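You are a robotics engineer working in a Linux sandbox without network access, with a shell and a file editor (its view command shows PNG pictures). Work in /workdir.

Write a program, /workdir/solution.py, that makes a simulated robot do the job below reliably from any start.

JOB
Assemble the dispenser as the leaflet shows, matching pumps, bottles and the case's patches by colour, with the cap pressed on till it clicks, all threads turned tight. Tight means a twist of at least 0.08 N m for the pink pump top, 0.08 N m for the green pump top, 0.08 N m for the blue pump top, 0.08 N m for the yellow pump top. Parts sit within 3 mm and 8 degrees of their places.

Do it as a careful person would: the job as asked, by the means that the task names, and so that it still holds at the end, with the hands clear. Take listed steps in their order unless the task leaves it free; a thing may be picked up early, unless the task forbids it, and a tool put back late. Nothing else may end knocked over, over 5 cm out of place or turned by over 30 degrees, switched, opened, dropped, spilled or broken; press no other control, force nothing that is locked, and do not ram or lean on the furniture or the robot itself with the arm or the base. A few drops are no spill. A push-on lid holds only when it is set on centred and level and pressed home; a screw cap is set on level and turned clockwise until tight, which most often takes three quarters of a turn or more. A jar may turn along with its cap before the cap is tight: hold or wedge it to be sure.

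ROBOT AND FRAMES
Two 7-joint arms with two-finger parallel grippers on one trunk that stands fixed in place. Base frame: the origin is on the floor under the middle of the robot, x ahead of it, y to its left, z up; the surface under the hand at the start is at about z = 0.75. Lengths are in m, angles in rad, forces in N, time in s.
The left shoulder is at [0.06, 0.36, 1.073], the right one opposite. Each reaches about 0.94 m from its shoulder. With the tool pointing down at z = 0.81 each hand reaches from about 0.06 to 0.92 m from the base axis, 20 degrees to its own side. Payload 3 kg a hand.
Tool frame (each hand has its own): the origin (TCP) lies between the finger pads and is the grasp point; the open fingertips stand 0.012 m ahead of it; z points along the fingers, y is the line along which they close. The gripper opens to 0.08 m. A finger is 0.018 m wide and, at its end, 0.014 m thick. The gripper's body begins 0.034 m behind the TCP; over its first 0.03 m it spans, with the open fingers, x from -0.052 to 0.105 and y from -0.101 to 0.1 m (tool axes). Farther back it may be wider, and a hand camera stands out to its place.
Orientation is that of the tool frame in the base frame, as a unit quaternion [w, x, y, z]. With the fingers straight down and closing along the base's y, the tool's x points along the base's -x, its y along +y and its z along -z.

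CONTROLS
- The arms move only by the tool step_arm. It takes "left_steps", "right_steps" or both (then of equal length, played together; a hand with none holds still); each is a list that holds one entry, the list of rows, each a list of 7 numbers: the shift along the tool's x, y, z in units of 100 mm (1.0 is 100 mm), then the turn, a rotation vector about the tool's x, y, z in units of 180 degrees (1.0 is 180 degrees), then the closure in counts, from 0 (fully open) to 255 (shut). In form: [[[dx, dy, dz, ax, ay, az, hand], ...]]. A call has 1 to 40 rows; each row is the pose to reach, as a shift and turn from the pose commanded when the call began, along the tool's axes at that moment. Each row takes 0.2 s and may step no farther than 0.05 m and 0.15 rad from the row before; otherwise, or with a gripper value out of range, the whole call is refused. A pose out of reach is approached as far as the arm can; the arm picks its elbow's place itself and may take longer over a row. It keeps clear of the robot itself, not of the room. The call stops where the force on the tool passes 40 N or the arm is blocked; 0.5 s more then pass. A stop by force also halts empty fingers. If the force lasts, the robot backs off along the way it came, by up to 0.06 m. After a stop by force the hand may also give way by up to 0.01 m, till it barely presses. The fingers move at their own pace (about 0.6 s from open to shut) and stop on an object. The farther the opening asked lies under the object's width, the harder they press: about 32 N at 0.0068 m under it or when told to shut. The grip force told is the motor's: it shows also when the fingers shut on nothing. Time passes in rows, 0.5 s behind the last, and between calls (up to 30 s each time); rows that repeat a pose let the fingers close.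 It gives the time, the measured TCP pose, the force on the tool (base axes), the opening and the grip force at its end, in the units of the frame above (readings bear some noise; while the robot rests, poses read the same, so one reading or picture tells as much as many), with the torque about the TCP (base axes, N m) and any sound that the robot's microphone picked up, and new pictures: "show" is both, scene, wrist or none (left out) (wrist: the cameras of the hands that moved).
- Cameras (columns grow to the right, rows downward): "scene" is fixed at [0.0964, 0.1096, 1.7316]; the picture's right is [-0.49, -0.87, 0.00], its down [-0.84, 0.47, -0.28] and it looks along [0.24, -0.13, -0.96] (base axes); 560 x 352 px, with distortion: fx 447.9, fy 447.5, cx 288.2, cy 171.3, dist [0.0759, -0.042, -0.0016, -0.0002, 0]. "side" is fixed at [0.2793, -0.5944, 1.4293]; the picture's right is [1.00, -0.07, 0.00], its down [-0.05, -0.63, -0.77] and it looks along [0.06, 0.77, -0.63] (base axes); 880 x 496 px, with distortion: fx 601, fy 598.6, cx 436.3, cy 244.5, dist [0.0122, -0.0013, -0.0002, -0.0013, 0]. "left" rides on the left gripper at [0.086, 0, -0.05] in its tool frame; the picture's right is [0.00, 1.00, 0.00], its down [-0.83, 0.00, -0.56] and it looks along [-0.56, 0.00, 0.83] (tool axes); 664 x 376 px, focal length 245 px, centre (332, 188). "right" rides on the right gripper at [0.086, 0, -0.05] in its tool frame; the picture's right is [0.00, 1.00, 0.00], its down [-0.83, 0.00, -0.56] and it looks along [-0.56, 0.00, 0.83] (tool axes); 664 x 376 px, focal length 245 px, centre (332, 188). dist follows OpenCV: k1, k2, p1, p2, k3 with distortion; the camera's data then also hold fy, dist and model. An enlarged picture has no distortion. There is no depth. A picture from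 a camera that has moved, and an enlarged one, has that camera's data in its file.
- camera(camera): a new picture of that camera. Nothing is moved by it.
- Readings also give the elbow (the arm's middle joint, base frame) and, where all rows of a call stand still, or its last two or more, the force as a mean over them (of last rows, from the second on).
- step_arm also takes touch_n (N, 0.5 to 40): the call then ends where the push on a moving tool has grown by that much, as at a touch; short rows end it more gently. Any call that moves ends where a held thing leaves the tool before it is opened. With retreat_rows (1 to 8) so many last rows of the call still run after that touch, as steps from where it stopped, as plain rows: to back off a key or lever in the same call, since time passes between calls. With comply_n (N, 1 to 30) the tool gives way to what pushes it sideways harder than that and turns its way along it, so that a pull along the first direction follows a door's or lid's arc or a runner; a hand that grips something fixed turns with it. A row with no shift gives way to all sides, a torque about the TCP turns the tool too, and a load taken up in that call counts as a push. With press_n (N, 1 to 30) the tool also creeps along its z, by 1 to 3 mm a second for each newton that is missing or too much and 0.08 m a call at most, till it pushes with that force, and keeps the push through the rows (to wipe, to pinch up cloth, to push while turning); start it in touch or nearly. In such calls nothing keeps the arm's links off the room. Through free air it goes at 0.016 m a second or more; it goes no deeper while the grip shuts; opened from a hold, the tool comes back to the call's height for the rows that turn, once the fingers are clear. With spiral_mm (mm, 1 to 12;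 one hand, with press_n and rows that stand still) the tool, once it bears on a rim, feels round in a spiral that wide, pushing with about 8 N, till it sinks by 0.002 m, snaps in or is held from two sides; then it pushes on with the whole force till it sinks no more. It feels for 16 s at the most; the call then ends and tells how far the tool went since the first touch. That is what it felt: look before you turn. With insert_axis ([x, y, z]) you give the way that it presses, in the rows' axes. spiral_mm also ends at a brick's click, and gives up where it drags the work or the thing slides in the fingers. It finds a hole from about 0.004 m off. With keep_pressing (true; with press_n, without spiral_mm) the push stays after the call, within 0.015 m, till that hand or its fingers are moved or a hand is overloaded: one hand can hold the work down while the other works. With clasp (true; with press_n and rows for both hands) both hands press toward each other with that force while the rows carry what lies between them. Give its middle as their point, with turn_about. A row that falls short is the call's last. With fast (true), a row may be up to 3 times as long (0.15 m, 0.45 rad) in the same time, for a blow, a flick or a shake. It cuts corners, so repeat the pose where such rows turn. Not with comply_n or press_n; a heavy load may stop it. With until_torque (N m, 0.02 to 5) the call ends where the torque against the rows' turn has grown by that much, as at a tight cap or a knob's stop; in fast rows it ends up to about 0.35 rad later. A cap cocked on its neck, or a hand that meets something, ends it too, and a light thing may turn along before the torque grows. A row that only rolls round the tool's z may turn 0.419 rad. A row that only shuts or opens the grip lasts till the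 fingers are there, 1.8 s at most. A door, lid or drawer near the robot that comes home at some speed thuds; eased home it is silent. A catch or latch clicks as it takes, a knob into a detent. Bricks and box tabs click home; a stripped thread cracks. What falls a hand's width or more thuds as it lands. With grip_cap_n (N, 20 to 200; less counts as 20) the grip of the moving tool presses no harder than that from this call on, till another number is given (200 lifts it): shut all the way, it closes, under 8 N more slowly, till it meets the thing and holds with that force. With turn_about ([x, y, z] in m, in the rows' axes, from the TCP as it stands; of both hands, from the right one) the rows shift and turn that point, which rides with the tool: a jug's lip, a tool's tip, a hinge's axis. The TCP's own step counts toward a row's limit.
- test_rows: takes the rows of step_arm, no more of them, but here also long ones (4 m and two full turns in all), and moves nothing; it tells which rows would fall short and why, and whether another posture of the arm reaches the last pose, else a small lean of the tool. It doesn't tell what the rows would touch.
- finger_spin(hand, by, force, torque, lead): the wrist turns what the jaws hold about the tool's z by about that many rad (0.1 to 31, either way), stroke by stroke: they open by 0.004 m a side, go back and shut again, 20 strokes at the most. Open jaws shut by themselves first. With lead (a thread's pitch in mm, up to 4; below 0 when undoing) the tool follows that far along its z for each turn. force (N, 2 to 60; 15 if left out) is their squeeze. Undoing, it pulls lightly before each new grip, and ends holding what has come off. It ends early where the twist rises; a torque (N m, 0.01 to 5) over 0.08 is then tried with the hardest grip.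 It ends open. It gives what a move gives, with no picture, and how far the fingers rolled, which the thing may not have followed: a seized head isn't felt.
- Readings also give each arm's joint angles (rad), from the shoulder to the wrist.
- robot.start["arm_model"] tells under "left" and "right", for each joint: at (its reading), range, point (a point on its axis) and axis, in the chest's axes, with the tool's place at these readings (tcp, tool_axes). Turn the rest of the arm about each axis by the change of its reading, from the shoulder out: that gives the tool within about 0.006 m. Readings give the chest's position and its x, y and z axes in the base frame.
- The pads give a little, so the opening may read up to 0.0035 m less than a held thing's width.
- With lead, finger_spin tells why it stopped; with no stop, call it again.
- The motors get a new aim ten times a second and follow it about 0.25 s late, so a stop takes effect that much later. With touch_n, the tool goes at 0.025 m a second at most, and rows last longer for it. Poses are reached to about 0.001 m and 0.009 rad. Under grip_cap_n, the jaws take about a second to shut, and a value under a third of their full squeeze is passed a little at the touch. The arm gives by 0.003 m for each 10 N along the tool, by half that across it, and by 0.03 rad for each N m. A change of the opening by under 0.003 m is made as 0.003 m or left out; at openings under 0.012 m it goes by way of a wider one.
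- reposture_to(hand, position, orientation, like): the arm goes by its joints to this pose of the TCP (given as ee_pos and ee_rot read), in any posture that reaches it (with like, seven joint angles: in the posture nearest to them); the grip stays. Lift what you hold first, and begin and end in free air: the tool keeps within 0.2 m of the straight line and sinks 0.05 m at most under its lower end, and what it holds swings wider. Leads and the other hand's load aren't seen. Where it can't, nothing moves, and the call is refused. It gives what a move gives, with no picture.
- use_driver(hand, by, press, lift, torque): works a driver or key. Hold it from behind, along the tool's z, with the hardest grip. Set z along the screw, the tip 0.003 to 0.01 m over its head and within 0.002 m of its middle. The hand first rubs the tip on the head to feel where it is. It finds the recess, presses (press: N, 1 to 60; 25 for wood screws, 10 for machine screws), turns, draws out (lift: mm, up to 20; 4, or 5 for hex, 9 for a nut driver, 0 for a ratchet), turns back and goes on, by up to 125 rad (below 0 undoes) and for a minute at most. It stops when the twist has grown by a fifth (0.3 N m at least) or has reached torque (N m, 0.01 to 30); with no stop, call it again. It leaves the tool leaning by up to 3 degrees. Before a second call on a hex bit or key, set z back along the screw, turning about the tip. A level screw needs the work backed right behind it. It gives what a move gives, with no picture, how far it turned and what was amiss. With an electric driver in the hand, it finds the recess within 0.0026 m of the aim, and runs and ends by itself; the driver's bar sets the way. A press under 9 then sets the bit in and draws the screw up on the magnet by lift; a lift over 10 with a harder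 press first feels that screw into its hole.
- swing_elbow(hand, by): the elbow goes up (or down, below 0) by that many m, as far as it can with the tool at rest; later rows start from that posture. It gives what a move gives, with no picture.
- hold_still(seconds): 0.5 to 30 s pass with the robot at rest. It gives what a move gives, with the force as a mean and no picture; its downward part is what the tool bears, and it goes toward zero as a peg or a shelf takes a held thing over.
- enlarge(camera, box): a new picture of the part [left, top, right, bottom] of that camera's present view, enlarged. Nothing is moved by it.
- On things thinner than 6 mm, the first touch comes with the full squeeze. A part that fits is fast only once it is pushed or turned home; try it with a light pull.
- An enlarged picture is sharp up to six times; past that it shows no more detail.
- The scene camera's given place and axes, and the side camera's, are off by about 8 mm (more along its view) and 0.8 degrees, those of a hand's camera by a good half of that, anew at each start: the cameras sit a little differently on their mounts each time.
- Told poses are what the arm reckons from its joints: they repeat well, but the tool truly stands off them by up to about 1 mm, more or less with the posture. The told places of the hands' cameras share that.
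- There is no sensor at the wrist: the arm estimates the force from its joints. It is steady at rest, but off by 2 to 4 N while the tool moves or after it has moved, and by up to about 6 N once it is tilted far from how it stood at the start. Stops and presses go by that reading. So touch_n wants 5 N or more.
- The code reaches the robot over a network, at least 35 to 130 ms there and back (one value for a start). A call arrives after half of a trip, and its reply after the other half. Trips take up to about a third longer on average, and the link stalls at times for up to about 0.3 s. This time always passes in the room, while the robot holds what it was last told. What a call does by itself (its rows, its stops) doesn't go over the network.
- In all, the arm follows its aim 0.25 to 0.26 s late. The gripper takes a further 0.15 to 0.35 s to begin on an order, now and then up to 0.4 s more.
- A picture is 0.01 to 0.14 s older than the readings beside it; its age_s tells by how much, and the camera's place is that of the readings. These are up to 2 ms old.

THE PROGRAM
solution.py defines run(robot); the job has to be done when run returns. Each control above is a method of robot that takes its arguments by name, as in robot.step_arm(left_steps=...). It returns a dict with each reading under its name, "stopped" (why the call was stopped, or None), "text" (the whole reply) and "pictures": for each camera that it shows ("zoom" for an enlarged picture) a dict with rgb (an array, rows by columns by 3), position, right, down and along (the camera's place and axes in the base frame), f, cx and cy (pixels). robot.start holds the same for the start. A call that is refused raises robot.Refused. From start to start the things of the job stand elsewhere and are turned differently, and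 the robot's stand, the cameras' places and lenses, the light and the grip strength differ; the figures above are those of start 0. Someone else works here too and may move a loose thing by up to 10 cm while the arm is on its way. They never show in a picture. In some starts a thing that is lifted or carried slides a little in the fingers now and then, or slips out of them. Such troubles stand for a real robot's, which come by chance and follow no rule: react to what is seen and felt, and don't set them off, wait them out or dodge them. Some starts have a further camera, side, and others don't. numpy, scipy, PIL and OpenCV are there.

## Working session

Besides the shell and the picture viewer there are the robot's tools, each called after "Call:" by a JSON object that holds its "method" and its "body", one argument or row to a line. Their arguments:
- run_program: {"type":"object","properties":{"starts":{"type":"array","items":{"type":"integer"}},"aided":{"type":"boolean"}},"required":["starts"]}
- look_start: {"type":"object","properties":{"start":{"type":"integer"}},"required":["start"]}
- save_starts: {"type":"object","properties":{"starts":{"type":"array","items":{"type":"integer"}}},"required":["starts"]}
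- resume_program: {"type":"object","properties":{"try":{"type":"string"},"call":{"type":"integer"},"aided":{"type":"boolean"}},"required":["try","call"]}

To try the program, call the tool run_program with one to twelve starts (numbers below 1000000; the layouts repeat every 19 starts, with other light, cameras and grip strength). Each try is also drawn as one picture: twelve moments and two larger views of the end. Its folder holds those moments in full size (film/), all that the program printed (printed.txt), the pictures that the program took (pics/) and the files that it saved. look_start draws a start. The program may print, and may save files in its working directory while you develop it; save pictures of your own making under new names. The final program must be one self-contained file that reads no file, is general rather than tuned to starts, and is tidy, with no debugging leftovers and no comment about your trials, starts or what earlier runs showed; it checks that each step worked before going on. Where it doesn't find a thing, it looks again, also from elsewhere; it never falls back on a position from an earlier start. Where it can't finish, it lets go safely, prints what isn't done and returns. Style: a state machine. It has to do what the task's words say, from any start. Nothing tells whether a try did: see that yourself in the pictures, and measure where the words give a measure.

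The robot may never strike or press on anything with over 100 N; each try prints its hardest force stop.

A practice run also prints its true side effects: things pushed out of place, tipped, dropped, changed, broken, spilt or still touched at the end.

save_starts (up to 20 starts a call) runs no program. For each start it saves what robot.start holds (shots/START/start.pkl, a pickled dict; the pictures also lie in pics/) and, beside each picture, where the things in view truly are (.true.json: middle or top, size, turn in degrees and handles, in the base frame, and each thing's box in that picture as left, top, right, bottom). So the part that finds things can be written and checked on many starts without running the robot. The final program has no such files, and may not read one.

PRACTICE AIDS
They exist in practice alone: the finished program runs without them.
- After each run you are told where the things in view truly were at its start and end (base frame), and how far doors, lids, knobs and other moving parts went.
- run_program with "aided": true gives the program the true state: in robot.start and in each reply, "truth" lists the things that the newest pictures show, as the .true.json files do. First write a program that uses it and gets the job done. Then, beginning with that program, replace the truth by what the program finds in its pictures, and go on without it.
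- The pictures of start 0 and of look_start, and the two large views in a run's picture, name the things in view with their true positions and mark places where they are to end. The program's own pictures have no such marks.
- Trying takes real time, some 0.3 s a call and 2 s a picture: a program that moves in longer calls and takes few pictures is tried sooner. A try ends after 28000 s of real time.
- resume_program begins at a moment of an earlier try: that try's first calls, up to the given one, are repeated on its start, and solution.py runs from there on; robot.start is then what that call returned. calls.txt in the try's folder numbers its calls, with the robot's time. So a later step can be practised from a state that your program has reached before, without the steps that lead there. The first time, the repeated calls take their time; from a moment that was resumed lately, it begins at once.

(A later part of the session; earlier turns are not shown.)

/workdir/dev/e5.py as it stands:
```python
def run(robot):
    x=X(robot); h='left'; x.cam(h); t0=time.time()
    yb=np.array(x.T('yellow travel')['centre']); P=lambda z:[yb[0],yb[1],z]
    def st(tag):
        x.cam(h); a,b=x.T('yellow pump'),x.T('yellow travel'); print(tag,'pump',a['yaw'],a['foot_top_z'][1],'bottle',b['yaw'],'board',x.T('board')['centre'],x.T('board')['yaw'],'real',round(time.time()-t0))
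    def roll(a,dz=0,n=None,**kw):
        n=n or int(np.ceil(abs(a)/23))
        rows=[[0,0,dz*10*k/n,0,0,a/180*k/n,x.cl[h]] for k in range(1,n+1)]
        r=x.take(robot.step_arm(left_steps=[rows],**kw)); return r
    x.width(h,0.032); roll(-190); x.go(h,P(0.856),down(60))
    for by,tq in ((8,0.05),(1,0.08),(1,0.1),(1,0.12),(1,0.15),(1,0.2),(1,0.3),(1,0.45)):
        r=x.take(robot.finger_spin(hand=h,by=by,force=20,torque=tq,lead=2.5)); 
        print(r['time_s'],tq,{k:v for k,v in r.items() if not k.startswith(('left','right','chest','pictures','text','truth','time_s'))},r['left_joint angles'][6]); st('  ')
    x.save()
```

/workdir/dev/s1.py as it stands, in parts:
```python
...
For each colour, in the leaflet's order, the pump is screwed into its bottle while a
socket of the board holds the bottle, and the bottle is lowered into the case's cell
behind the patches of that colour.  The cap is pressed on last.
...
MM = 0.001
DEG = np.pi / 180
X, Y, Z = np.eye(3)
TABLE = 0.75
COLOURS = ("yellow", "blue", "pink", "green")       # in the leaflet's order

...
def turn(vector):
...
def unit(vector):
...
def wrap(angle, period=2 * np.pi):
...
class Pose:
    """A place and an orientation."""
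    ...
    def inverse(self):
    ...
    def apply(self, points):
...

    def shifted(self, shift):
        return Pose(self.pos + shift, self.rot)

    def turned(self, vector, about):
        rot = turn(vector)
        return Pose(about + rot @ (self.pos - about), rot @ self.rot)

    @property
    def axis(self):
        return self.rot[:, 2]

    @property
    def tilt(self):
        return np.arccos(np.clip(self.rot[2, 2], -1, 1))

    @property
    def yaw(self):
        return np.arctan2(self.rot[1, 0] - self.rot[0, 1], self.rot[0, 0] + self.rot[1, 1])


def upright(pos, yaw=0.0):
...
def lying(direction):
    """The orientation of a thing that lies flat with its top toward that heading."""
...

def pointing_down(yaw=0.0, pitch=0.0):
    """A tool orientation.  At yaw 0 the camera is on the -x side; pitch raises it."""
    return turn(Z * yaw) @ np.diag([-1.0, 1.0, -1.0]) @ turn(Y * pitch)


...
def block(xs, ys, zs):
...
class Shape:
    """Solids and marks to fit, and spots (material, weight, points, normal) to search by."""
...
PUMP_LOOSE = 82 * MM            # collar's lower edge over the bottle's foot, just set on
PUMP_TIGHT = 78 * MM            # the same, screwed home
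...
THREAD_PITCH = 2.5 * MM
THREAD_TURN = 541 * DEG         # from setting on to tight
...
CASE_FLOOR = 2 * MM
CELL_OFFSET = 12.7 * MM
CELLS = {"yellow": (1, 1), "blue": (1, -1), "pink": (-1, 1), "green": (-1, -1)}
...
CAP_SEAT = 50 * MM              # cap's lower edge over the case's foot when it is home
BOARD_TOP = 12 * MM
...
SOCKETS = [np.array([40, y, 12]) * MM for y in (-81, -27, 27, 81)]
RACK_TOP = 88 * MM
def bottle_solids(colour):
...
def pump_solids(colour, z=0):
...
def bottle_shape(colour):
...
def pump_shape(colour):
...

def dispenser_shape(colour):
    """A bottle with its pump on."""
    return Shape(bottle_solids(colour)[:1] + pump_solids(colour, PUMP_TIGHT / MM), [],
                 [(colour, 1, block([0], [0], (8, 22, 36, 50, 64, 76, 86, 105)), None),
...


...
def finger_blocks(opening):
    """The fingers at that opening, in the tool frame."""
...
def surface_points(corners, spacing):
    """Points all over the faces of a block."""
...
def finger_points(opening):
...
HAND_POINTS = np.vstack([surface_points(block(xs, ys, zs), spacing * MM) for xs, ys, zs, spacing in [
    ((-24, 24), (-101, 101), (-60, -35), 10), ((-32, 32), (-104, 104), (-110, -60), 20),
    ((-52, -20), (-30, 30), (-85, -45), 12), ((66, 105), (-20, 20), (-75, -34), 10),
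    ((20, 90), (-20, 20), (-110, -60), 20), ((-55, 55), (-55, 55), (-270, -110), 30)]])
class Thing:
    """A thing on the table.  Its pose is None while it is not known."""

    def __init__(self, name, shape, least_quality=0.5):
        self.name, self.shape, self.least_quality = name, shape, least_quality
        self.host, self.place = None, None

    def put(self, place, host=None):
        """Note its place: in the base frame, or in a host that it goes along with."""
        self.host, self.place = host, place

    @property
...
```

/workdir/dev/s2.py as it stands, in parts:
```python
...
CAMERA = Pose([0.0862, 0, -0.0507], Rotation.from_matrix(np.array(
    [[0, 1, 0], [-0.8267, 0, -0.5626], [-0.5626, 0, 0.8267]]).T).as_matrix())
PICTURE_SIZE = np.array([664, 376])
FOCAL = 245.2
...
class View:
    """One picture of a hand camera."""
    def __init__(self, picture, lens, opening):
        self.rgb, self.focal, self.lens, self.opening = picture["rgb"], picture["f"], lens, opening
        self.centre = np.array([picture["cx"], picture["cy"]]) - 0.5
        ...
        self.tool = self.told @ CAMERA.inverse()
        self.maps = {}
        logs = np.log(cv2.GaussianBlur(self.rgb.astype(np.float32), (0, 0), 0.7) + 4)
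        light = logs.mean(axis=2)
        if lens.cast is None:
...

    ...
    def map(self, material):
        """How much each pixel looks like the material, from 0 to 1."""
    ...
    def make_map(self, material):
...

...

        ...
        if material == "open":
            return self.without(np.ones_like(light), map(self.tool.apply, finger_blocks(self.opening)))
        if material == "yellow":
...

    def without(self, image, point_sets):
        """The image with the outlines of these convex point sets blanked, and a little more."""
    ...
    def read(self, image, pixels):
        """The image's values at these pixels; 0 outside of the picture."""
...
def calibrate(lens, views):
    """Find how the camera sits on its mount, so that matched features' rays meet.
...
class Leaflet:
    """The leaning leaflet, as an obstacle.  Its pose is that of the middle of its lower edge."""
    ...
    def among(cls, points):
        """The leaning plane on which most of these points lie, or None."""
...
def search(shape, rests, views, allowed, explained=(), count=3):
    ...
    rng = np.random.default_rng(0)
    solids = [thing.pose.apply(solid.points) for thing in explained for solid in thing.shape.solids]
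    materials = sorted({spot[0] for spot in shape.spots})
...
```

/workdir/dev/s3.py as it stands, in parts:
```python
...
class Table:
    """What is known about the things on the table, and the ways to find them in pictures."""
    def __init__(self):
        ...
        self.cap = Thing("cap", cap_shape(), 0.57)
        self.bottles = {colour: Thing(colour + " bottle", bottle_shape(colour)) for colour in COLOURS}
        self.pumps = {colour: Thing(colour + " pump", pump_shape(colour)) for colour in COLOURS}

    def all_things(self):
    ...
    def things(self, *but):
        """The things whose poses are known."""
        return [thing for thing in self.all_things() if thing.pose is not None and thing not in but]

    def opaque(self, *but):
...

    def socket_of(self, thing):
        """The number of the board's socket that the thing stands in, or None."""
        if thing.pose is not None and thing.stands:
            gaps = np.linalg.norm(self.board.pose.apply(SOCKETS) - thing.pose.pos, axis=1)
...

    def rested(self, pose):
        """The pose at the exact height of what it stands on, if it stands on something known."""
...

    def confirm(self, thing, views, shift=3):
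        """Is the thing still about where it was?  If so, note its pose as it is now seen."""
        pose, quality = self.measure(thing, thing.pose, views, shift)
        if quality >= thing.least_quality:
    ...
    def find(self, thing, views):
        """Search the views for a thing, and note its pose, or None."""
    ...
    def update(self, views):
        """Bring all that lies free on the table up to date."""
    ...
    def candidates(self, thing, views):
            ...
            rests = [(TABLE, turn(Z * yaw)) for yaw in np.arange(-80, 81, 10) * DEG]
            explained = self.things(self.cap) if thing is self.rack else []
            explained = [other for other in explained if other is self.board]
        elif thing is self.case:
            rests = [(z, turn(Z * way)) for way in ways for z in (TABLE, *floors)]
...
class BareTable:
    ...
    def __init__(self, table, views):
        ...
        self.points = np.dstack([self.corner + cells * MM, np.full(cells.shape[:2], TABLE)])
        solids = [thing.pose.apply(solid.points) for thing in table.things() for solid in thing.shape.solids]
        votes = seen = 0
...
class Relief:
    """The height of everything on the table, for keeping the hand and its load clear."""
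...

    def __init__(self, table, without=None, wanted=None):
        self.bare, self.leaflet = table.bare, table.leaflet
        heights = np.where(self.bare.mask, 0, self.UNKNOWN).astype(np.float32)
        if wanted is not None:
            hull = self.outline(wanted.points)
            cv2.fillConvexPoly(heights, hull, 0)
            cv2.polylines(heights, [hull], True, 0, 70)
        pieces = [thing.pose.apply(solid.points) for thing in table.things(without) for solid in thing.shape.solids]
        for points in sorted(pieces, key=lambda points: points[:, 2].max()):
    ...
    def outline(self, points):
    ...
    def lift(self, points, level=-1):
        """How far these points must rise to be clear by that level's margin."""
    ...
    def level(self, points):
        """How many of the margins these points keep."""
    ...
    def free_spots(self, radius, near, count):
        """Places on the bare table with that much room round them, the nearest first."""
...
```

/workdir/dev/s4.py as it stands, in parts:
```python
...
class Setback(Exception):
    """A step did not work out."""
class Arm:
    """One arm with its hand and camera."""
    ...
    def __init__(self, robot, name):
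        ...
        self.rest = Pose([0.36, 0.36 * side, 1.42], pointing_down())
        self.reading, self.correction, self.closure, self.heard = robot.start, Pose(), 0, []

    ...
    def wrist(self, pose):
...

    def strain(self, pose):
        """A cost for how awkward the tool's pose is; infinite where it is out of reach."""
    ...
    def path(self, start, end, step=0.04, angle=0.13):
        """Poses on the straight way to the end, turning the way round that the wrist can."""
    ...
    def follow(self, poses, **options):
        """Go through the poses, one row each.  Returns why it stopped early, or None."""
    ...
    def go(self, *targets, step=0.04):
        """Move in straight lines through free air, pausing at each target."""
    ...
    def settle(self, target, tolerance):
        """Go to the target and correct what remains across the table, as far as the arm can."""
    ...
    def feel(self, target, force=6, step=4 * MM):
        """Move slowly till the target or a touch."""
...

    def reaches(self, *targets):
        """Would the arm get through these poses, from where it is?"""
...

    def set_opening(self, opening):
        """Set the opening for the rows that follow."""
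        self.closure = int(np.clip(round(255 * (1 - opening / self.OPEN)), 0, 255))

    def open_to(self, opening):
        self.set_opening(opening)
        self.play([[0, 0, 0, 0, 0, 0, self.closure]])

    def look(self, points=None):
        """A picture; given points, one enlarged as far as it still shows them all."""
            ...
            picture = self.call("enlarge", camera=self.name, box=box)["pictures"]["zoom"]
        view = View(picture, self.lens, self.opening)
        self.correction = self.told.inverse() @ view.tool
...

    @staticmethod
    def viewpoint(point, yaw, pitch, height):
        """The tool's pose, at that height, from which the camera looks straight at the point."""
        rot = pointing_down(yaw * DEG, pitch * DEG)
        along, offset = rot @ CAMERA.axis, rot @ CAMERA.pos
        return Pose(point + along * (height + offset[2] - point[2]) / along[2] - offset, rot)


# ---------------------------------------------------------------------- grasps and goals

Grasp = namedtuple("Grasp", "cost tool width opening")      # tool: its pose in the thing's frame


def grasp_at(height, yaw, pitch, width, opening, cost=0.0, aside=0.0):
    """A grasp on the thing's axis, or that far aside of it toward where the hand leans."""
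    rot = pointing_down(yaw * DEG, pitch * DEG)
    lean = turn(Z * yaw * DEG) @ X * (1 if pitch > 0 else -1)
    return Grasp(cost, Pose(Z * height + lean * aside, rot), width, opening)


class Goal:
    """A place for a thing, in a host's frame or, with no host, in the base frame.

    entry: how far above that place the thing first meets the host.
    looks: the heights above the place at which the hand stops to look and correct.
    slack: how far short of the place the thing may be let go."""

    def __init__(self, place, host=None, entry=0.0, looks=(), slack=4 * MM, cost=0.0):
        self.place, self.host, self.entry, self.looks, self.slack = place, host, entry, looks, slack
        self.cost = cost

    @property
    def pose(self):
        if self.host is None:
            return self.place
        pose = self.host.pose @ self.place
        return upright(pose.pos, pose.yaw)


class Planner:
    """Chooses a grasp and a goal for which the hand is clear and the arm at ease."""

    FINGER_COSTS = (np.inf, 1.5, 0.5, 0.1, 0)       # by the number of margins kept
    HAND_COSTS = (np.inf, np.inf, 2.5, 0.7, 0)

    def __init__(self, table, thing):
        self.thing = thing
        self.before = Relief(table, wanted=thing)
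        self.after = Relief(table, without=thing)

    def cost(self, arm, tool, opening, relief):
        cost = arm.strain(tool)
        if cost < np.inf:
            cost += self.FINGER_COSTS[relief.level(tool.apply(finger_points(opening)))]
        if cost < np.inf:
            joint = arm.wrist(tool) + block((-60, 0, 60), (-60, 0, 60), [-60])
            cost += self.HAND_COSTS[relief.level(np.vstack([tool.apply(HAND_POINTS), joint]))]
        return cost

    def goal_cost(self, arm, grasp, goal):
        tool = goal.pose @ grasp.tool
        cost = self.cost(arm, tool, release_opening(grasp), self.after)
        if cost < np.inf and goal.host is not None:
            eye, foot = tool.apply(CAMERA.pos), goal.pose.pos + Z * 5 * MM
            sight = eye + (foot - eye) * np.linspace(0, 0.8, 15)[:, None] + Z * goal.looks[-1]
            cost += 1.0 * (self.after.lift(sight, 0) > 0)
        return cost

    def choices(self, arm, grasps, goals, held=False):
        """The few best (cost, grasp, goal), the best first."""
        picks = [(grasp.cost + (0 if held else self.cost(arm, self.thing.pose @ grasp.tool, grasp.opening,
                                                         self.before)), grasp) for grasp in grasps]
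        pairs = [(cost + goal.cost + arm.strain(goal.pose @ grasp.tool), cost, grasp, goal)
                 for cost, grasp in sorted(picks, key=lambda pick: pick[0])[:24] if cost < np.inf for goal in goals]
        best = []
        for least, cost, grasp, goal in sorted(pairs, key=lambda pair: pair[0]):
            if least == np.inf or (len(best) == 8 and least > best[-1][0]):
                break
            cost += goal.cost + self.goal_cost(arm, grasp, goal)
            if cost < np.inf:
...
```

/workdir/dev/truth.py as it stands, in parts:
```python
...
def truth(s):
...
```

```bash
cd /workdir; python3 - <<'E'
import re
def sub(f,a,b,n=1):
    s=open(f).read(); assert s.count(a)>=1,(f,a); open(f,'w').write(s.replace(a,b) if n==0 else s.replace(a,b,n))
# s1
sub('dev/s1.py','''def pointing_down(''','''def levelled(pose):
    """The same lying pose, rolled about its long axis till its y is level."""
    across = unit(np.cross(Z, pose.axis))
    return Pose(pose.pos, np.c_[np.cross(across, pose.axis), across, pose.axis])


def pointing_down(''')
sub('dev/s1.py','''def dispenser_shape(colour):
    """A bottle with its pump on."""
    return Shape(bottle_solids(colour)[:1] + pump_solids(colour, PUMP_TIGHT / MM), [],''','''def dispenser_shape(colour, collar_height):
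    """A bottle with its pump on."""
    return Shape(bottle_solids(colour)[:1] + pump_solids(colour, collar_height / MM), [],''')
sub('dev/s1.py','''    def __init__(self, name, shape, least_quality=0.5):
        self.name, self.shape, self.least_quality = name, shape, least_quality
        self.host, self.place = None, None
''','''    def __init__(self, name, shape, least_quality=0.5):
        self.name, self.shape, self.least_quality = name, shape, least_quality
        self.host, self.place = None, None

    @property
    def held(self):
        return self.host is not None and not isinstance(self.host, Thing)
''')
sub('dev/s1.py','''    @property
    def stands(self):''','''    @property
    def pieces(self):
        return [self.pose.apply(solid.points) for solid in self.shape.solids]

    @property
    def stands(self):''')
sub('dev/s1.py','"""Note its place: in the base frame, or in a host that it goes along with."""','"""Note its place: in the base frame, or in a host (a thing or a hand) that it goes along with."""')
# s2
sub('dev/s2.py','''        self.maps = {}
''','''        self.blockers = [self.tool.apply(corners) for corners in finger_blocks(opening)]
        self.maps = {}
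''')
sub('dev/s2.py','''self.rgb, self.focal, self.lens, self.opening = picture["rgb"], picture["f"], lens, opening''','''self.rgb, self.focal, self.lens = picture["rgb"], picture["f"], lens''')
sub('dev/s2.py','''map(self.tool.apply, finger_blocks(self.opening)))''','''self.blockers)''')
sub('dev/s2.py','''solids = [thing.pose.apply(solid.points) for thing in explained for solid in thing.shape.solids]''','''solids = [piece for thing in explained for piece in thing.pieces]''',0)
# s3
sub('dev/s3.py','''        """The things whose poses are known."""
        return [thing for thing in self.all_things() if thing.pose is not None and thing not in but]''','''        """The things on the table whose poses are known."""
        return [thing for thing in self.all_things()
                if thing.pose is not None and not thing.held and thing not in but]''')
sub('dev/s3.py','''        if thing.pose is not None and thing.stands:''','''        if thing in self.things() and thing.stands:''')
s=open('dev/s3.py').read()
a=s.index('    def rested(self, pose):'); b=s.index('    def confirm(self')
s=s[:a]+'''    @staticmethod
    def rested(thing, pose):
        """The pose as it must be if the thing stands on a known top; otherwise None."""
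        middle = pose.apply(thing.shape.middle)
        foot = middle[2] - thing.shape.middle[2]
        top = min(TABLE + np.array([0, BOARD_TOP, RACK_TOP]), key=lambda top: abs(top - foot))
        if pose.tilt < 7 * DEG and abs(top - foot) < 3 * MM:
            return upright([*middle[:2], top], pose.yaw)
        return None

    def measure(self, thing, guess, views, shift=3, others=()):
        """Fit a thing near a guess that may be off by that many mm.

        Returns its pose and the share of its edges that were found."""
        def fitted(start, *spread):
            return fit(thing.shape, start, views, spread, self.opaque(thing) + list(others),
                       start.apply(thing.shape.middle))

        yaw = 0 if thing in self.pumps.values() else shift * MM / np.abs(thing.shape.points[:, :2]).max() / DEG
        if guess.tilt > 25 * DEG:
            pose, quality = fitted(guess, shift, shift, 2, 4, 4, 2 * shift)
            return levelled(pose), quality
        tries = []
        if thing not in (self.board, self.rack, self.case):
            tries.append(fitted(guess, shift, shift, 1.5, 3, 3, yaw))
        rested = self.rested(thing, tries[0][0] if tries else guess)
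        if rested is not None:
            pose, quality = fitted(rested, shift, shift, 0.6, 0, 0, yaw)
            tries.append((pose, quality + 0.04))
        return max(tries, key=lambda result: result[1], default=(guess, 0.0))

'''+s[b:]
s=s.replace('''    def confirm(self, thing, views, shift=3):
        """Is the thing still about where it was?  If so, note its pose as it is now seen."""
        pose, quality = self.measure(thing, thing.pose, views, shift)''','''    def confirm(self, thing, views, shift=3, others=()):
        """Is the thing still about where it was?  If so, note its pose as it is now seen."""
        pose, quality = self.measure(thing, thing.pose, views, shift, others)''')
s=s.replace('''            explained = self.things(self.cap) if thing is self.rack else []
            explained = [other for other in explained if other is self.board]
''','''            explained = [self.board] if thing is self.rack else []
''')
s=s.replace('''solids = [thing.pose.apply(solid.points) for thing in table.things() for solid in thing.shape.solids]''','''solids = [piece for thing in table.things() for piece in thing.pieces]''')
s=s.replace('''    def __init__(self, table, without=None, wanted=None):''','''    def __init__(self, table, without=None):''')
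s=s.replace('''        if wanted is not None:
            hull = self.outline(wanted.points)''','''        if without is not None and not without.held:
            hull = self.outline(without.points)''')
s=s.replace('''pieces = [thing.pose.apply(solid.points) for thing in table.things(without) for solid in thing.shape.solids]''','''pieces = [piece for thing in table.things(without) for piece in thing.pieces]''')
open('dev/s3.py','w').write(s)
# s4
s=open('dev/s4.py').read()
a=s.index('class Planner:')
s=s[:a]+'''class Planner:
    """Chooses a grasp and a goal for a thing, such that the hand is clear and the arm at ease."""

    FINGER_COSTS = (np.inf, 1.5, 0.5, 0.1, 0)       # by the number of margins kept
    HAND_COSTS = (np.inf, np.inf, 2.5, 0.7, 0)

    def __init__(self, table, thing):
        self.thing, self.relief = thing, Relief(table, without=thing)

    def cost(self, arm, tool, opening):
        cost = arm.strain(tool)
        if cost < np.inf:
            cost += self.FINGER_COSTS[self.relief.level(tool.apply(finger_points(opening)))]
        if cost < np.inf:
            cost += self.HAND_COSTS[self.relief.level(arm.bulk(tool))]
        return cost

    def goal_cost(self, arm, grasp, goal):
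        tool = goal.pose @ grasp.tool
        cost = goal.cost + self.cost(arm, tool, release_opening(grasp))
        if cost < np.inf and goal.host is not None:
            eye, mouth = tool.apply(CAMERA.pos) + Z * goal.looks[-1], goal.pose.pos + Z * goal.looks[-1]
            cost += 1.0 * (self.relief.lift(eye + (mouth - eye) * np.linspace(0, 0.8, 15)[:, None], 0) > 0)
        return cost

    def choices(self, arm, grasps, goals):
        """The few best (cost, grasp, goal), the best first."""
        picks = [(grasp.cost + (0 if self.thing.held else self.cost(arm, self.thing.pose @ grasp.tool, grasp.opening)),
                  grasp) for grasp in grasps]
        pairs = [(cost + goal.cost + arm.strain(goal.pose @ grasp.tool), cost, grasp, goal)
                 for cost, grasp in picks if cost < np.inf for goal in goals]
        best = []
        for least, cost, grasp, goal in sorted(pairs, key=lambda pair: pair[0]):
            if least == np.inf or (len(best) == 8 and least > best[-1][0]):
                break
            cost += self.goal_cost(arm, grasp, goal)
            if cost < np.inf:
                best = sorted(best + [(cost, grasp, goal)], key=lambda choice: choice[0])[:8]
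        return best
'''
s=s.replace('''    def strain(self, pose):''','''    def bulk(self, pose):
        """Points on the hand's body and under the wrist, with the tool at that pose."""
        return np.vstack([pose.apply(HAND_POINTS), self.wrist(pose) + block((-60, 0, 60), (-60, 0, 60), [-60])])

    def strain(self, pose):''')
a=s.index('def grasp_at('); b=s.index('class Goal:')
s=s[:a]+'''def grasp_at(height, yaw, pitch, width, opening, cost=0.0, aside=0.0):
    """A grasp on the thing's axis, or that far aside of it toward the camera; in mm and degrees."""
    place = Z * height - turn(Z * yaw * DEG) @ X * aside
    return Grasp(cost + abs(pitch) / 30, Pose(place * MM, pointing_down(yaw * DEG, pitch * DEG)),
                 width * MM, opening * MM)


def release_opening(grasp):
    return min(round(grasp.width + 8 * MM, 3), Arm.OPEN)


def finger_reach(pitch):
    """How far the fingertips' corners reach under the grasp point, in mm."""
    return 11 * np.cos(pitch * DEG) + 9 * np.sin(abs(pitch) * DEG)


def collar_grasps(collar_height):
    """Grasps on the collar of an upright pump whose lower edge is at that height."""
    return [grasp_at(collar_height / MM + 2.6 + finger_reach(pitch), yaw, pitch, 19, 36, abs(aside) / 10, aside)
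            for yaw in range(0, 360, 15) for pitch in (0, 15, 30, 45, 52, -15, -30)
            for aside in ((0, 4, -4) if collar_height and abs(pitch) < 20 else (0,))]


def bottle_grasps():
    """Grasps on a standing bottle's body or, where there is no room for that, on its neck."""
    return ([grasp_at(68, yaw, pitch, 22.6, opening, cost) for yaw in range(0, 360, 90)
             for pitch in (0, 20, 35, -20) for opening, cost in ((40, 0), (31, 0.3))]
            + [grasp_at(92.5, yaw, 0, 14.4, 28, 1.0) for yaw in range(0, 360, 15)])


def cap_grasps():
    return [grasp_at(54, yaw, pitch, 57.8, opening, cost) for yaw in range(0, 360, 90)
            for pitch in (0, 12, -12) for opening, cost in ((80, 0), (70, 0.5))]


def raising_grasps(height, width, opening):
    """Slanting grasps on a lying thing, with which the hand can also hold it upright."""
    return [grasp_at(height, 0, -pitch, width, opening, aside=max(0, finger_reach(90 - pitch) + 3.5 - width / 2))
            for pitch in (40, 45, 49, 53)]


def shifting_grasps(heights, width, opening):
    """Grasps from straight above on a lying thing."""
    return [grasp_at(height, yaw, pitch, width, opening, aside=side * max(0, 14.5 - width / 2))
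            for height in heights for yaw, pitch, side in ((0, -90, 1), (180, 90, -1))]


'''+s[b:]
open('dev/s4.py','w').write(s)
E
cat > dev/s5.py <<'E'


# ----------------------------------------------------------------------------- the job

class Job:
    """The state machine.  Each state is a method that returns the next state, or None at the end.

    prepare -> survey -> decide, and from decide, step by step:
        approach -> grip -> carry -> insert [-> press] -> release -> check -> decide
        screw -> decide
        finish
    A setback in any state leads to recover -> survey, or after too many to give_up."""

    PATIENCE = 6                    # setbacks for one step
    HOVER = 0.07
    TIGHT_TWIST = 0.15
    # where the camera looks, along the board (m), and the tool's yaw and pitch (degrees)
    VIEWPOINTS = [(0.03, 0, 20), (-0.05, 45, 5), (-0.15, 0, -15), (-0.29, 0, 15), (-0.11, -55, 15), (0.0, -100, 0)]
    # what is added to the aim, in turn, when a thing catches on the rim of its place
    NUDGES = np.array([(0, 0), (0, 0), (1, 0), (-1, 0), (0, 1), (0, -1), (2, 0), (-2, 0),
                       (1, 1), (-1, -1), (1, -1), (-1, 1)]) * 1.1 * MM

    def __init__(self, robot):
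        self.refused = robot.Refused
        self.arm, self.spare = Arm(robot, "left"), Arm(robot, "right")
        self.table = Table()
        self.tight, self.clicked = set(), False
        self.step = "look over the table"
        self.thing = self.grasp = self.goal = None
        self.setbacks, self.surveys = Counter(), 0

    def run(self):
        state = self.prepare
        while state is not None:
            try:
                state = state()
            except (Setback, self.refused) as setback:
                print(f"Setback ({self.step}): {setback}")
                self.setbacks[self.step] += 1
                state = self.recover if self.setbacks[self.step] < self.PATIENCE else self.give_up

    # -- what is known

    @property
    def load(self):
        return self.thing if self.thing is not None and self.thing.held else None

    def in_case(self, colour):
        return self.table.bottles[colour].host is self.table.case

    def undone(self):
        steps = []
        for colour in COLOURS:
            if colour not in self.tight:
                steps.append(f"the {colour} pump is not screwed tight")
            if not self.in_case(colour):
                steps.append(f"the {colour} bottle is not in the case")
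        return steps + ([] if self.clicked else ["the cap is not pressed on"])

    # -- states that look and think

    def prepare(self):
        """Both hands rise, and the spare one goes out of the way."""
        self.arm.go(self.arm.pose.shifted(Z * 0.1))
        self.spare.go(self.spare.pose.shifted(Z * 0.1), self.spare.rest)
        return self.survey

    def survey(self):
        """Look over the table from several places, other ones each time, and find everything."""
        arm, table = self.arm, self.table
        wander = np.random.default_rng(self.surveys).uniform(-1, 1, 4) * min(self.surveys, 2)
        self.surveys += 1
        height = 1.06 + (0.1 if self.load else 0)
        views = []
        if table.board.pose is None:
            for x, y in ((0.36, 0.15), (0.55, 0.05)):
                arm.go(Pose([x + 0.04 * wander[0], y + 0.1 * wander[1], 1.18], pointing_down(0, 15 * DEG)))
                views.append(self.overview())
            table.find(table.board, views)
            if table.board.pose is None:
                raise Setback("the board is not to be seen")
        for along, yaw, pitch in self.VIEWPOINTS:
            point = table.board.pose.pos + [0.02 + 0.02 * wander[0], along + 0.03 * wander[1], 0.04]
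            pose = arm.viewpoint(point, yaw + 12 * wander[2], pitch + 4 * wander[3], height)
            if arm.strain(pose) < np.inf:
                arm.go(pose)
                views += [self.overview(), self.overview(0.5)]
        if not arm.lens.calibrated:
            points = calibrate(arm.lens, views)
            table.leaflet = table.leaflet or Leaflet.among(points)
        table.update(views)
        if not arm.lens.calibrated:
            raise Setback("the pictures are too poor to measure by")
        return self.decide

    def decide(self):
        """Choose the next step, and how to do it."""
        table = self.table
        if not self.undone():
            return self.finish
        if self.load:
            return self.plan(self.load) or self.set_down()
        for colour in COLOURS:
            bottle = table.bottles[colour]
            if colour not in self.tight and bottle.pose is not None and table.socket_of(bottle) is None:
                state = self.plan(bottle)
                if state:
                    return state
        colour = next((colour for colour in COLOURS if not self.in_case(colour)), None)
        if colour is None:
            thing = table.cap
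        elif colour in self.tight or table.socket_of(table.bottles[colour]) is None:
            thing = table.bottles[colour]
        elif colour in table.pumps:
            thing = table.pumps[colour]
        else:
            self.step, self.thing = f"screw the {colour} pump tight", table.bottles[colour]
            return self.screw
        state = self.plan(thing)
        if state is None:
            raise Setback(f"there is no way to move the {thing.name}")
        return state

    def plan(self, thing):
        """Choose arm, grasp and goal for moving the thing on.  Returns the state to begin with, or None."""
        self.step, self.thing = f"move the {thing.name}" + (" to the case" if self.for_case(thing) else ""), thing
        if thing.pose is None:
            raise Setback(f"the {thing.name} is not to be seen")
        planner = Planner(self.table, thing)
        for arm in [self.arm] if thing.held else sorted((self.arm, self.spare), key=lambda arm: arm.name):
            for grasps, goals in self.ways(thing, planner, arm):
                if thing.held:
                    grasps = [self.grasp._replace(tool=thing.place.inverse())]
                choices = planner.choices(arm, grasps, goals)
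                if choices and arm is not self.arm:
                    return self.change_arms
                skip = max(0, self.setbacks[self.step] - 1)
                for _, self.grasp, self.goal in choices[skip:] + choices[:skip]:
                    ends = [self.tool_at(self.goal.looks[0]), self.tool_at(0)]
                    if not thing.held:
                        ends = [self.grasp_pose(self.HOVER), self.grasp_pose(0), self.grasp_pose(0.11)] + ends
                    if arm.reaches(*ends):
                        return self.carry if thing.held else self.approach
        return None

    def for_case(self, thing):
        return thing is self.table.cap or (thing in self.table.bottles.values() and thing.colour in self.tight)

    def ways(self, thing, planner, arm):
        """Lists of grasps and goals that bring the thing on, the most direct ones first."""
        table = self.table
        if self.for_case(thing) and table.case.pose is None:
            raise Setback("the case is not to be seen")
        if thing is table.cap:
            upright_grasps, hold = cap_grasps(), (50, 57.8, 80)
            goals = [Goal(upright(Z * CAP_SEAT, yaw), table.case, (70 * MM, 14 * MM), 4 * MM) for yaw in QUARTERS]
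        elif thing in table.pumps.values():
            upright_grasps, hold = collar_grasps(0), (10, 19, 36)
            goals = [Goal(upright(Z * PUMP_LOOSE, yaw + THREAD_TURN), table.bottles[thing.colour],
                          (84 * MM, 30 * MM), 2.5 * MM) for yaw in QUARTERS]
        elif thing.colour in self.tight:
            upright_grasps, hold = collar_grasps(PUMP_TIGHT), (88, 19, 36)
            cell = [*np.multiply(CELLS[thing.colour], CELL_OFFSET), CASE_FLOOR]
            goals = [Goal(upright(cell, yaw), table.case, (118 * MM, 62 * MM), 8 * MM, 4.0 * bool(yaw))
                     for yaw in QUARTERS]
        else:
            upright_grasps = bottle_grasps() if thing.colour in table.pumps else bottle_grasps()[:32]
            hold, goals = (66, 22.6, 38), self.socket_goals(thing, planner)
        if thing.stands and not thing.held:
            yield upright_grasps, goals
            return
        yield raising_grasps(*hold), goals
        spots = planner.relief.free_spots(0.06, thing.middle, 40)[::2]
        if thing not in table.pumps.values():
            yield raising_grasps(*hold), [Goal(upright(spot, yaw), cost=np.linalg.norm(spot - thing.middle))
                                          for spot in spots for yaw in np.arange(0, 360, 30) * DEG]
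        goals = []
        for spot, way in itertools.product(spots, np.arange(0, 360, 45) * DEG):
            rot = lying(way)
            place = Pose(spot + Z * thing.shape.points[:, 0].max() - rot @ thing.shape.middle, rot)
            cost = min(planner.cost(arm, place @ grasp.tool, grasp.opening) for grasp in raising_grasps(*hold))
            goals.append(Goal(place, cost=3 * cost))
        heights = [hold[0]] if hold[1] < 20 else [45, 25, 12, 66]
        yield shifting_grasps(heights, *hold[1:]), goals

    def socket_goals(self, bottle, planner):
        board = self.table.board
        goals = []
        for socket in SOCKETS:
            mouth = board.pose.apply(socket + block((-11, 0, 11), (-11, 0, 11), [19]))
            if planner.relief.lift(mouth, 0) < 0:
                goals += [Goal(upright(socket, yaw), board, (45 * MM, 18 * MM), 6 * MM,
                               np.linalg.norm(mouth[4] - bottle.middle)) for yaw in QUARTERS]
        return goals

    def change_arms(self):
        self.arm.go(self.arm.rest)
        self.arm, self.spare = self.spare, self.arm
        self.arm.go(Pose([0.36, 0.2 * np.sign(self.arm.shoulder[1]), 1.18], pointing_down()))
        return self.decide if self.arm.lens.calibrated else self.survey

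    # -- states that move a thing

    def approach(self):
        """Bring the open hand over the thing, and see exactly where the thing is."""
        self.arm.set_opening(self.grasp.opening)
        self.travel(self.grasp_pose(self.HOVER))
        views = []
        for height in (self.HOVER, 0.03):
            self.arm.go(self.grasp_pose(height), step=0.02)
            views.append(self.arm.look(self.thing.points))
            if not self.table.confirm(self.thing, views):
                raise Setback(f"the {self.thing.name} is not where it was")
        return self.grip

    def grip(self):
        arm, thing = self.arm, self.thing
        target = self.grasp_pose(0)
        arm.go(self.grasp_pose(0.02), step=0.02)
        if not arm.lower(target, 2 * MM):
            raise Setback("the hand touched something on its way down")
        arm.open_to(0)
        if abs(arm.opening - self.grasp.width) > 3 * MM:
            raise Setback(f"the fingers missed the {thing.name}")
        place = arm.pose.inverse() @ thing.pose
        thing.put(place.shifted(-Y * place.apply(self.grasp.tool.pos[2] * Z)[1]), arm)
        return self.carry

    def carry(self):
        """Lift the thing, see how it sits in the fingers and take it to above its goal."""
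        self.rise()
        self.sight_load(self.arm.look(self.thing.points))
        self.travel(self.tool_at(self.goal.looks[0]))
        return self.insert

    def insert(self):
        """Lower the thing into its place, looking and correcting on the way."""
        arm, goal = self.arm, self.goal
        for upper, lower in zip(goal.looks, goal.looks[1:]):
            self.aim(upper)
            if not arm.lower(self.tool_at(lower), 3 * MM):
                raise Setback(f"the {self.thing.name} touched something on its way down")
        for nudge in self.NUDGES:
            nudge = upright((0, 0, 0), arm.yaw(arm.pose)).apply([*nudge, 0])
            self.aim(goal.looks[-1], nudge)
            arm.lower(self.tool_at(-4 * MM).shifted(nudge), goal.slack + 4 * MM)
            self.check_hold()
            if self.thing.pose.pos[2] - goal.pose.pos[2] < goal.slack:
                return self.press if goal.host is self.table.case and self.thing is self.table.cap else self.release
            if goal.host is None:
                break
            arm.go(self.tool_at(goal.looks[-1]).shifted(nudge), step=0.01)
        raise Setback(f"the {self.thing.name} does not go into its place")

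    def press(self):
        """Push the cap home."""
        self.arm.heard.clear()
        for force in (18, 30):
            self.arm.feel(self.arm.pose.shifted(-Z * 16 * MM), force, MM)
            if any("snap" in sound or "click" in sound for sound in self.arm.heard):
                self.clicked = True
                return self.release
        raise Setback("the cap does not click")

    def release(self):
        arm, thing, goal = self.arm, self.thing, self.goal
        arm.open_to(release_opening(self.grasp))
        if goal.host is self.table.case:
            thing.put(goal.place, goal.host)
        else:
            thing.put(goal.pose)
        if thing in self.table.pumps.values() and goal.host is not None:
            self.thing = self.table.mount(thing.colour)
        arm.go(arm.pose.shifted(Z * self.HOVER), step=0.015)
        return self.check

    def check(self):
        """See that the thing has stayed where it was put."""
        thing = self.thing
        view = self.arm.look(thing.points)
        pose, quality = self.table.measure(thing, thing.pose, [view], 2)
        if thing.host is None:
            if quality < thing.least_quality:
                raise Setback(f"the {thing.name} is not where it was put")
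            thing.put(pose)
        return self.decide

    def screw(self):
        """Turn the pump on the bottle in the socket till it is tight."""
        arm, bottle = self.arm, self.thing
        planner = Planner(self.table, bottle)
        height = PUMP_LOOSE / MM + 14

        def cost(yaw):
            return sum(planner.cost(arm, bottle.pose @ grasp_at(height, yaw + swing, 0, 19, 32).tool, 0.032)
                       for swing in range(-90, 11, 20))

        yaw = min(range(0, 360, 15), key=cost)
        if cost(yaw) == np.inf:
            raise Setback("there is no room to turn the hand")
        self.grasp = grasp_at(height, yaw, 0, 19, 32)
        self.approach()
        if not arm.lower(self.grasp_pose(0), 2 * MM):
            raise Setback("the hand touched something on its way down")
        reply = arm.call("finger_spin", hand=arm.name, by=12, force=20, torque=self.TIGHT_TWIST,
                         lead=THREAD_PITCH / MM)
        arm.set_opening(self.grasp.opening)
        arm.go(arm.pose.shifted(Z * 0.04), step=0.015)
        if "twist" not in (reply["stopped"] or ""):
            raise Setback("the pump has not come tight")
        self.tight.add(bottle.colour)
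        bottle.shape = dispenser_shape(bottle.colour, PUMP_TIGHT)
        return self.decide

    # -- states that end a step or the job

    def recover(self):
        """Get clear of the things, keeping hold of a load."""
        if self.load and not self.holds():
            self.load.put(None)
        if not self.load and self.grasp:
            self.arm.open_to(self.grasp.opening)
        self.arm.go(self.arm.pose.shifted(Z * max(0, 1.06 + 0.1 * bool(self.load) - self.arm.pose.pos[2])), step=0.02)
        return self.survey

    def set_down(self):
        raise Setback("there is no place for the load")

    def give_up(self):
        print("Not done: " + "; ".join(self.undone()))

    def finish(self):
        self.arm.go(self.arm.pose.shifted(Z * 0.1))
        print("The dispenser is assembled.")

    # -- moves and looks that the states share

    def grasp_pose(self, height):
        """The tool's pose that high above the grasp."""
        pose = self.thing.pose
        return (pose @ self.grasp.tool).shifted((pose.axis if self.thing.stands else Z) * height)

    def tool_at(self, height):
        """The tool's pose that holds the thing that high above its goal."""
        tool = self.thing.place.inverse() if self.thing.held else self.grasp.tool
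        return (self.goal.pose @ tool).shifted(Z * height)

    def overview(self, share=1.0):
        """A picture of that share of the camera's field, with the load blanked."""
        view = self.arm.look(share=share)
        view.blockers += self.load.pieces if self.load else []
        return view

    def clear_height(self, poses):
        """The height at which the tool passes these poses clear of everything."""
        relief = Relief(self.table)
        points = finger_points(round(max(self.arm.opening, self.arm.asked_opening), 3))
        if self.load:
            points = np.vstack([points, self.load.place.apply(surface_points(self.load.shape.points, 0.01))])
        return max(pose.pos[2] + relief.lift(np.vstack([pose.apply(points), self.arm.bulk(pose)])) for pose in poses)

    def rise(self):
        pose = self.arm.pose
        self.arm.go(pose.shifted(Z * max(0.02, self.clear_height([pose]) - pose.pos[2])), step=0.015)

    def travel(self, target):
        """Go to the target: up, across and down, as far as things are in the way."""
        start = self.arm.pose
        height = self.clear_height([start] + self.arm.path(start, target, 0.01, 0.06))
        up, over = (pose.shifted(Z * max(0, height - pose.pos[2])) for pose in (start, target))
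        self.arm.go(up, over)
        if over.pos[2] > target.pos[2]:
            self.arm.go(target, step=0.02)

    def holds(self):
        return abs(self.arm.opening - self.grasp.width) < 4 * MM

    def check_hold(self):
        if not self.holds():
            raise Setback(f"the {self.thing.name} has slipped out")

    def sight_load(self, view):
        """Measure how the thing sits in the fingers."""
        self.check_hold()
        thing, tool = self.thing, self.arm.pose
        across = unit(np.cross(tool.rot[:, 1], thing.pose.axis))
        axes = np.c_[across, np.cross(thing.pose.axis, across), thing.pose.axis]
        roll = 0 if thing in self.table.pumps.values() else 6 if self.grasp.width < 20 * MM else 0.7
        for scale in (1, 3):
            spread = (1.2 * scale, 0.5, 0.8 * scale, 0.7, 2.5 * scale, roll * scale)
            pose, quality = fit(thing.shape, thing.pose, [view], spread, self.table.opaque(), tool.pos, axes)
            if quality > 0.5:
                thing.put(tool.inverse() @ pose, self.arm)
                return

    def aim(self, height, nudge=0):
        """Look at the load and its goal together, and bring the load right above the goal."""
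        goal, thing = self.goal, self.thing
        view = self.arm.look(np.vstack([thing.points] + ([goal.mouth] if goal.host else [])))
        self.sight_load(view)
        others = [] if thing is self.table.cap else [thing]
        if goal.host is not None and not self.table.confirm(goal.host, [view], 2, others):
            raise Setback(f"the {goal.host.name} is not where it was")
        self.arm.settle(self.tool_at(height).shifted(nudge), 0.5 * MM)


def run(robot):
    Job(robot).run()
E
python3 - <<'E'
def sub(f,a,b,n=1):
    s=open(f).read(); assert s.count(a)>=1,(f,a); open(f,'w').write(s.replace(a,b) if n==0 else s.replace(a,b,n))
f='/workdir/dev/s4.py'
s=open(f).read()
a=s.index('class Goal:'); b=s.index('class Planner:')
s=s[:a]+'''class Goal:
    """A place for a thing, in a host's frame or, with no host, in the base frame.

    looks: the heights above the place at which the hand stops to look and correct.
    slack: how far short of the place the thing may stop and still count as in."""

    def __init__(self, place, host=None, looks=(0.02,), slack=4 * MM, cost=0.0):
        self.place, self.host, self.looks, self.slack, self.cost = place, host, looks, slack, cost

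    @property
    def pose(self):
        if self.host is None:
            return self.place
        pose = self.host.pose @ self.place
        return upright(pose.pos, pose.yaw)

    @property
    def mouth(self):
        """Points round the part of the host that takes the thing."""
        points = self.host.points
        return points[np.linalg.norm((points - self.pose.pos)[:, :2], axis=1) < 0.075]


'''+s[b:]
open(f,'w').write(s)
sub(f,'''    def reaches(self''','''    def lower(self, target, slack):
        """Feel the way to the target; a first touch may be a false one.  Did it get that near?"""
        for force in (6, 8):
            self.feel(target, force)
            if self.pose.pos[2] - target.pos[2] < slack:
                return True
        return False

    def reaches(self''')
sub(f,'''    def set_opening(self, opening):
        """Set the opening for the rows that follow."""
        self.closure = int(np.clip(round(255 * (1 - opening / self.OPEN)), 0, 255))
''','''    def set_opening(self, opening):
        """Set the opening for the rows that follow."""
        self.asked_opening = opening

    @property
    def closure(self):
        return int(np.clip(round(255 * (1 - self.asked_opening / self.OPEN)), 0, 255))
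''')
sub(f,'''self.reading, self.correction, self.closure, self.heard = robot.start, Pose(), 0, []''','''self.reading, self.correction, self.asked_opening, self.heard = robot.start, Pose(), self.OPEN, []''')
s=open(f).read()
a=s.index('    def look(self'); b=s.index('        view = View(')
s=s[:a]+'''    def look(self, points=None, share=1.0):
        """A picture of that share of the camera's field or, given points, of the part that shows them."""
        middle = PICTURE_SIZE / 2
        if points is not None:
            local = (self.pose @ CAMERA @ self.lens.error).inverse().apply(points)
            pixels = np.clip(local[:, :2] / np.maximum(local[:, 2:], MM) * FOCAL + middle, 0, PICTURE_SIZE)
            low, high = pixels.min(axis=0) - 10, pixels.max(axis=0) + 10
            middle, share = (low + high) / 2, max(((high - low) / PICTURE_SIZE).max(), 0.2)
        if share > 0.9:
            picture = self.call("camera", camera=self.name)["pictures"][self.name]
        else:
            half = PICTURE_SIZE / 2 * share
            middle = np.clip(middle, half, PICTURE_SIZE - half)
            box = [int(round(value)) for value in (*(middle - half), *(middle + half))]
            picture = self.call("enlarge", camera=self.name, box=box)["pictures"]["zoom"]
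'''+s[b:]
open(f,'w').write(s)
f='/workdir/dev/s1.py'
sub(f,'''    def __init__(self, name, shape, least_quality=0.5):
        self.name, self.shape, self.least_quality = name, shape, least_quality
''','''    def __init__(self, name, shape, least_quality=0.5, colour=None):
        self.name, self.shape, self.least_quality, self.colour = name, shape, least_quality, colour
''')
sub(f,'''TABLE = 0.75
''','''QUARTERS = np.arange(4) * 90 * DEG
TABLE = 0.75
''')
f='/workdir/dev/s3.py'
sub(f,'''Thing(colour + " bottle", bottle_shape(colour))''','''Thing(colour + " bottle", bottle_shape(colour), colour=colour)''')
sub(f,'''Thing(colour + " pump", pump_shape(colour))''','''Thing(colour + " pump", pump_shape(colour), colour=colour)''')
sub(f,'''    def socket_of(''','''    def mount(self, colour):
        """The pump has been set on its bottle; from now on they are one thing."""
        del self.pumps[colour]
        self.bottles[colour].shape = dispenser_shape(colour, PUMP_LOOSE)
        return self.bottles[colour]

    def socket_of(''')
E
cat > dev/tail.py <<'E'


# ======================= DEV TAIL (not part of the final program) =======================
import pickle, time, os
np.set_printoptions(precision=4, suppress=True, linewidth=200)
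class _Rec:
    def __init__(s, robot):
        s._r = robot; s.Refused = robot.Refused; s.start = robot.start; s.truth = {}; s.n = 0; s.t = 0
        s.f = None if getattr(robot, 'replay', False) else open('log.pkl', 'wb'); s.note('start', {}, robot.start)
    def note(s, name, kw, r):
        for t in r.get('truth') or []: s.truth[t['name']] = t
        s.t = r.get('time_s', s.t)
        if r.get('heard'): print('      HEARD', r['heard'], 'call', s.n)
        if s.f:
            e = dict(r); e['pictures'] = {k: dict(v, rgb=cv2.imencode('.png', v['rgb'])[1]) for k, v in r.get('pictures', {}).items()}
            pickle.dump((name, kw, e), s.f); s.f.flush()
    def __getattr__(s, name):
        def call(**kw):
            s.n += 1
            try: r = getattr(s._r, name)(**kw)
            except s.Refused as x:
                if s.f: pickle.dump((name, kw, str(x)), s.f)
                raise
            s.note(name, kw, r); return r
        return call
_D = {}
def _err(thing, pose):
    rec = _D['rec']; n = thing.name
    key = {'board': 'bottle board', 'rack': 'pump rack', 'case': 'dispenser case', 'cap': 'dispenser cap'}.get(n) or n.replace('bottle', 'travel bottle').replace('pump', 'pump top')
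    t = rec.truth.get(key)
    if pose is None: return 'none'
    s = '%s y%.0f t%.1f' % (pose.pos.round(4), pose.yaw / DEG, pose.tilt / DEG)
    if t is None: return s
    dz = {'bottle': 0.0445, 'pump': -0.0185, 'case': 0.03, 'cap': 0.0345, 'board': 0.013, 'rack': 0.044}[n.split()[-1]]
    e = (pose.apply(Z * dz) - t['centre']) / MM
    per = 360 if n.split()[-1] in ('pump', 'case', 'board', 'rack') else 90
    return s + ' ERR %s yaw %.0f tilt %s' % (e.round(1), wrap(pose.yaw / DEG - t['yaw'] - 90, per), t.get('tilt'))
def _wrap(cls, name, after):
    f = getattr(cls, name)
    @functools.wraps(f)
    def g(*a, **k):
        r = f(*a, **k); after(r, *a, **k); return r
    setattr(cls, name, g)
def _state(name):
    f = getattr(Job, name)
    def g(job):
        rec = _D['rec']
        print('[%d t=%.0f r=%.0f] %s: %s' % (rec.n, rec.t, time.time() - _D['t0'], name, job.step), flush=True)
        if name in ('approach',) or (name == 'carry' and job.thing.held):
            g_ = job.grasp; a = job.arm
            if name == 'approach': p = job.grasp_pose(0); print('    grasp', g_.tool.pos, 'yaw %.0f lean %.0f w %.3f' % (a.yaw(p) / DEG, 180 - p.tilt / DEG, g_.width))
            else: p = job.tool_at(0); print('    goal', job.goal.pose.pos, 'yaw %.0f lean %.0f w %.4f' % (a.yaw(p) / DEG, 180 - p.tilt / DEG, a.opening))
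        r = f(job)
        if name == 'survey':
            for t in job.table.all_things(): print('    ', t.name, _err(t, t.pose))
        return r
    setattr(Job, name, g)
for _n in ('prepare survey decide change_arms approach grip carry insert press release check screw recover give_up finish').split():
    if hasattr(Job, _n): _state(_n)
_fit = fit
def fit(shape, guess, views, spread, others=(), pivot=None, axes=None):
    r = _fit(shape, guess, views, spread, others, pivot, axes); _D['q'] = r[1]
    if 'hook' in _D: _D['hook'](shape, guess, views, spread, others, r)
    return r
def _m(r, table, thing, guess, views, *a, **k):
    if len(views) <= 3: print('    measure', thing.name, 'q %.2f' % r[1], 'moved', ((r[0].pos - guess.pos) / MM).round(1), _err(thing, r[0]))
_wrap(Table, 'measure', _m)
_wrap(Job, 'sight_load', lambda r, job, *a: print('    load q %.2f' % _D['q'], 'in hand', (job.thing.place.pos / MM).round(1), _err(job.thing, job.thing.pose)))
_wrap(Arm, 'settle', lambda r, arm, target, *a: print('    settle miss', ((arm.pose.pos - target.pos) / MM).round(1)))
_wrap(Arm, 'feel', lambda r, arm, target, *a, **k: print('    feel', bool(r), 'left', ((arm.pose.pos - target.pos) / MM).round(1), arm.reading[arm.name + '_wrist_force']))
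_wrap(Arm, 'reaches', lambda r, *a: r or print('    not reachable'))
_wrap(Arm, 'call', lambda r, arm, control, **k: control == 'finger_spin' and print('    spin', r['stopped'], r.get('fingers rolled'), r.get('strokes'), arm.pose.pos))
_run = run
def run(robot):
    _D['rec'] = _Rec(robot); _D['t0'] = time.time()
    _run(_D['rec'])
E
cat > dev/build.sh <<'E'
#!/bin/bash
cd /workdir
if [ "$1" = final ]; then cat dev/s[1-5].py > solution.py; else cat dev/s[1-5].py dev/tail.py > solution.py; fi
python3 -c "import ast;ast.parse(open('solution.py').read())" && wc -l solution.py
E
chmod +x dev/build.sh; dev/build.sh; python3 -m pyflakes solution.py 2>&1 | head
```

```text
1754 solution.py
python3.13: No module named pyflakes
```

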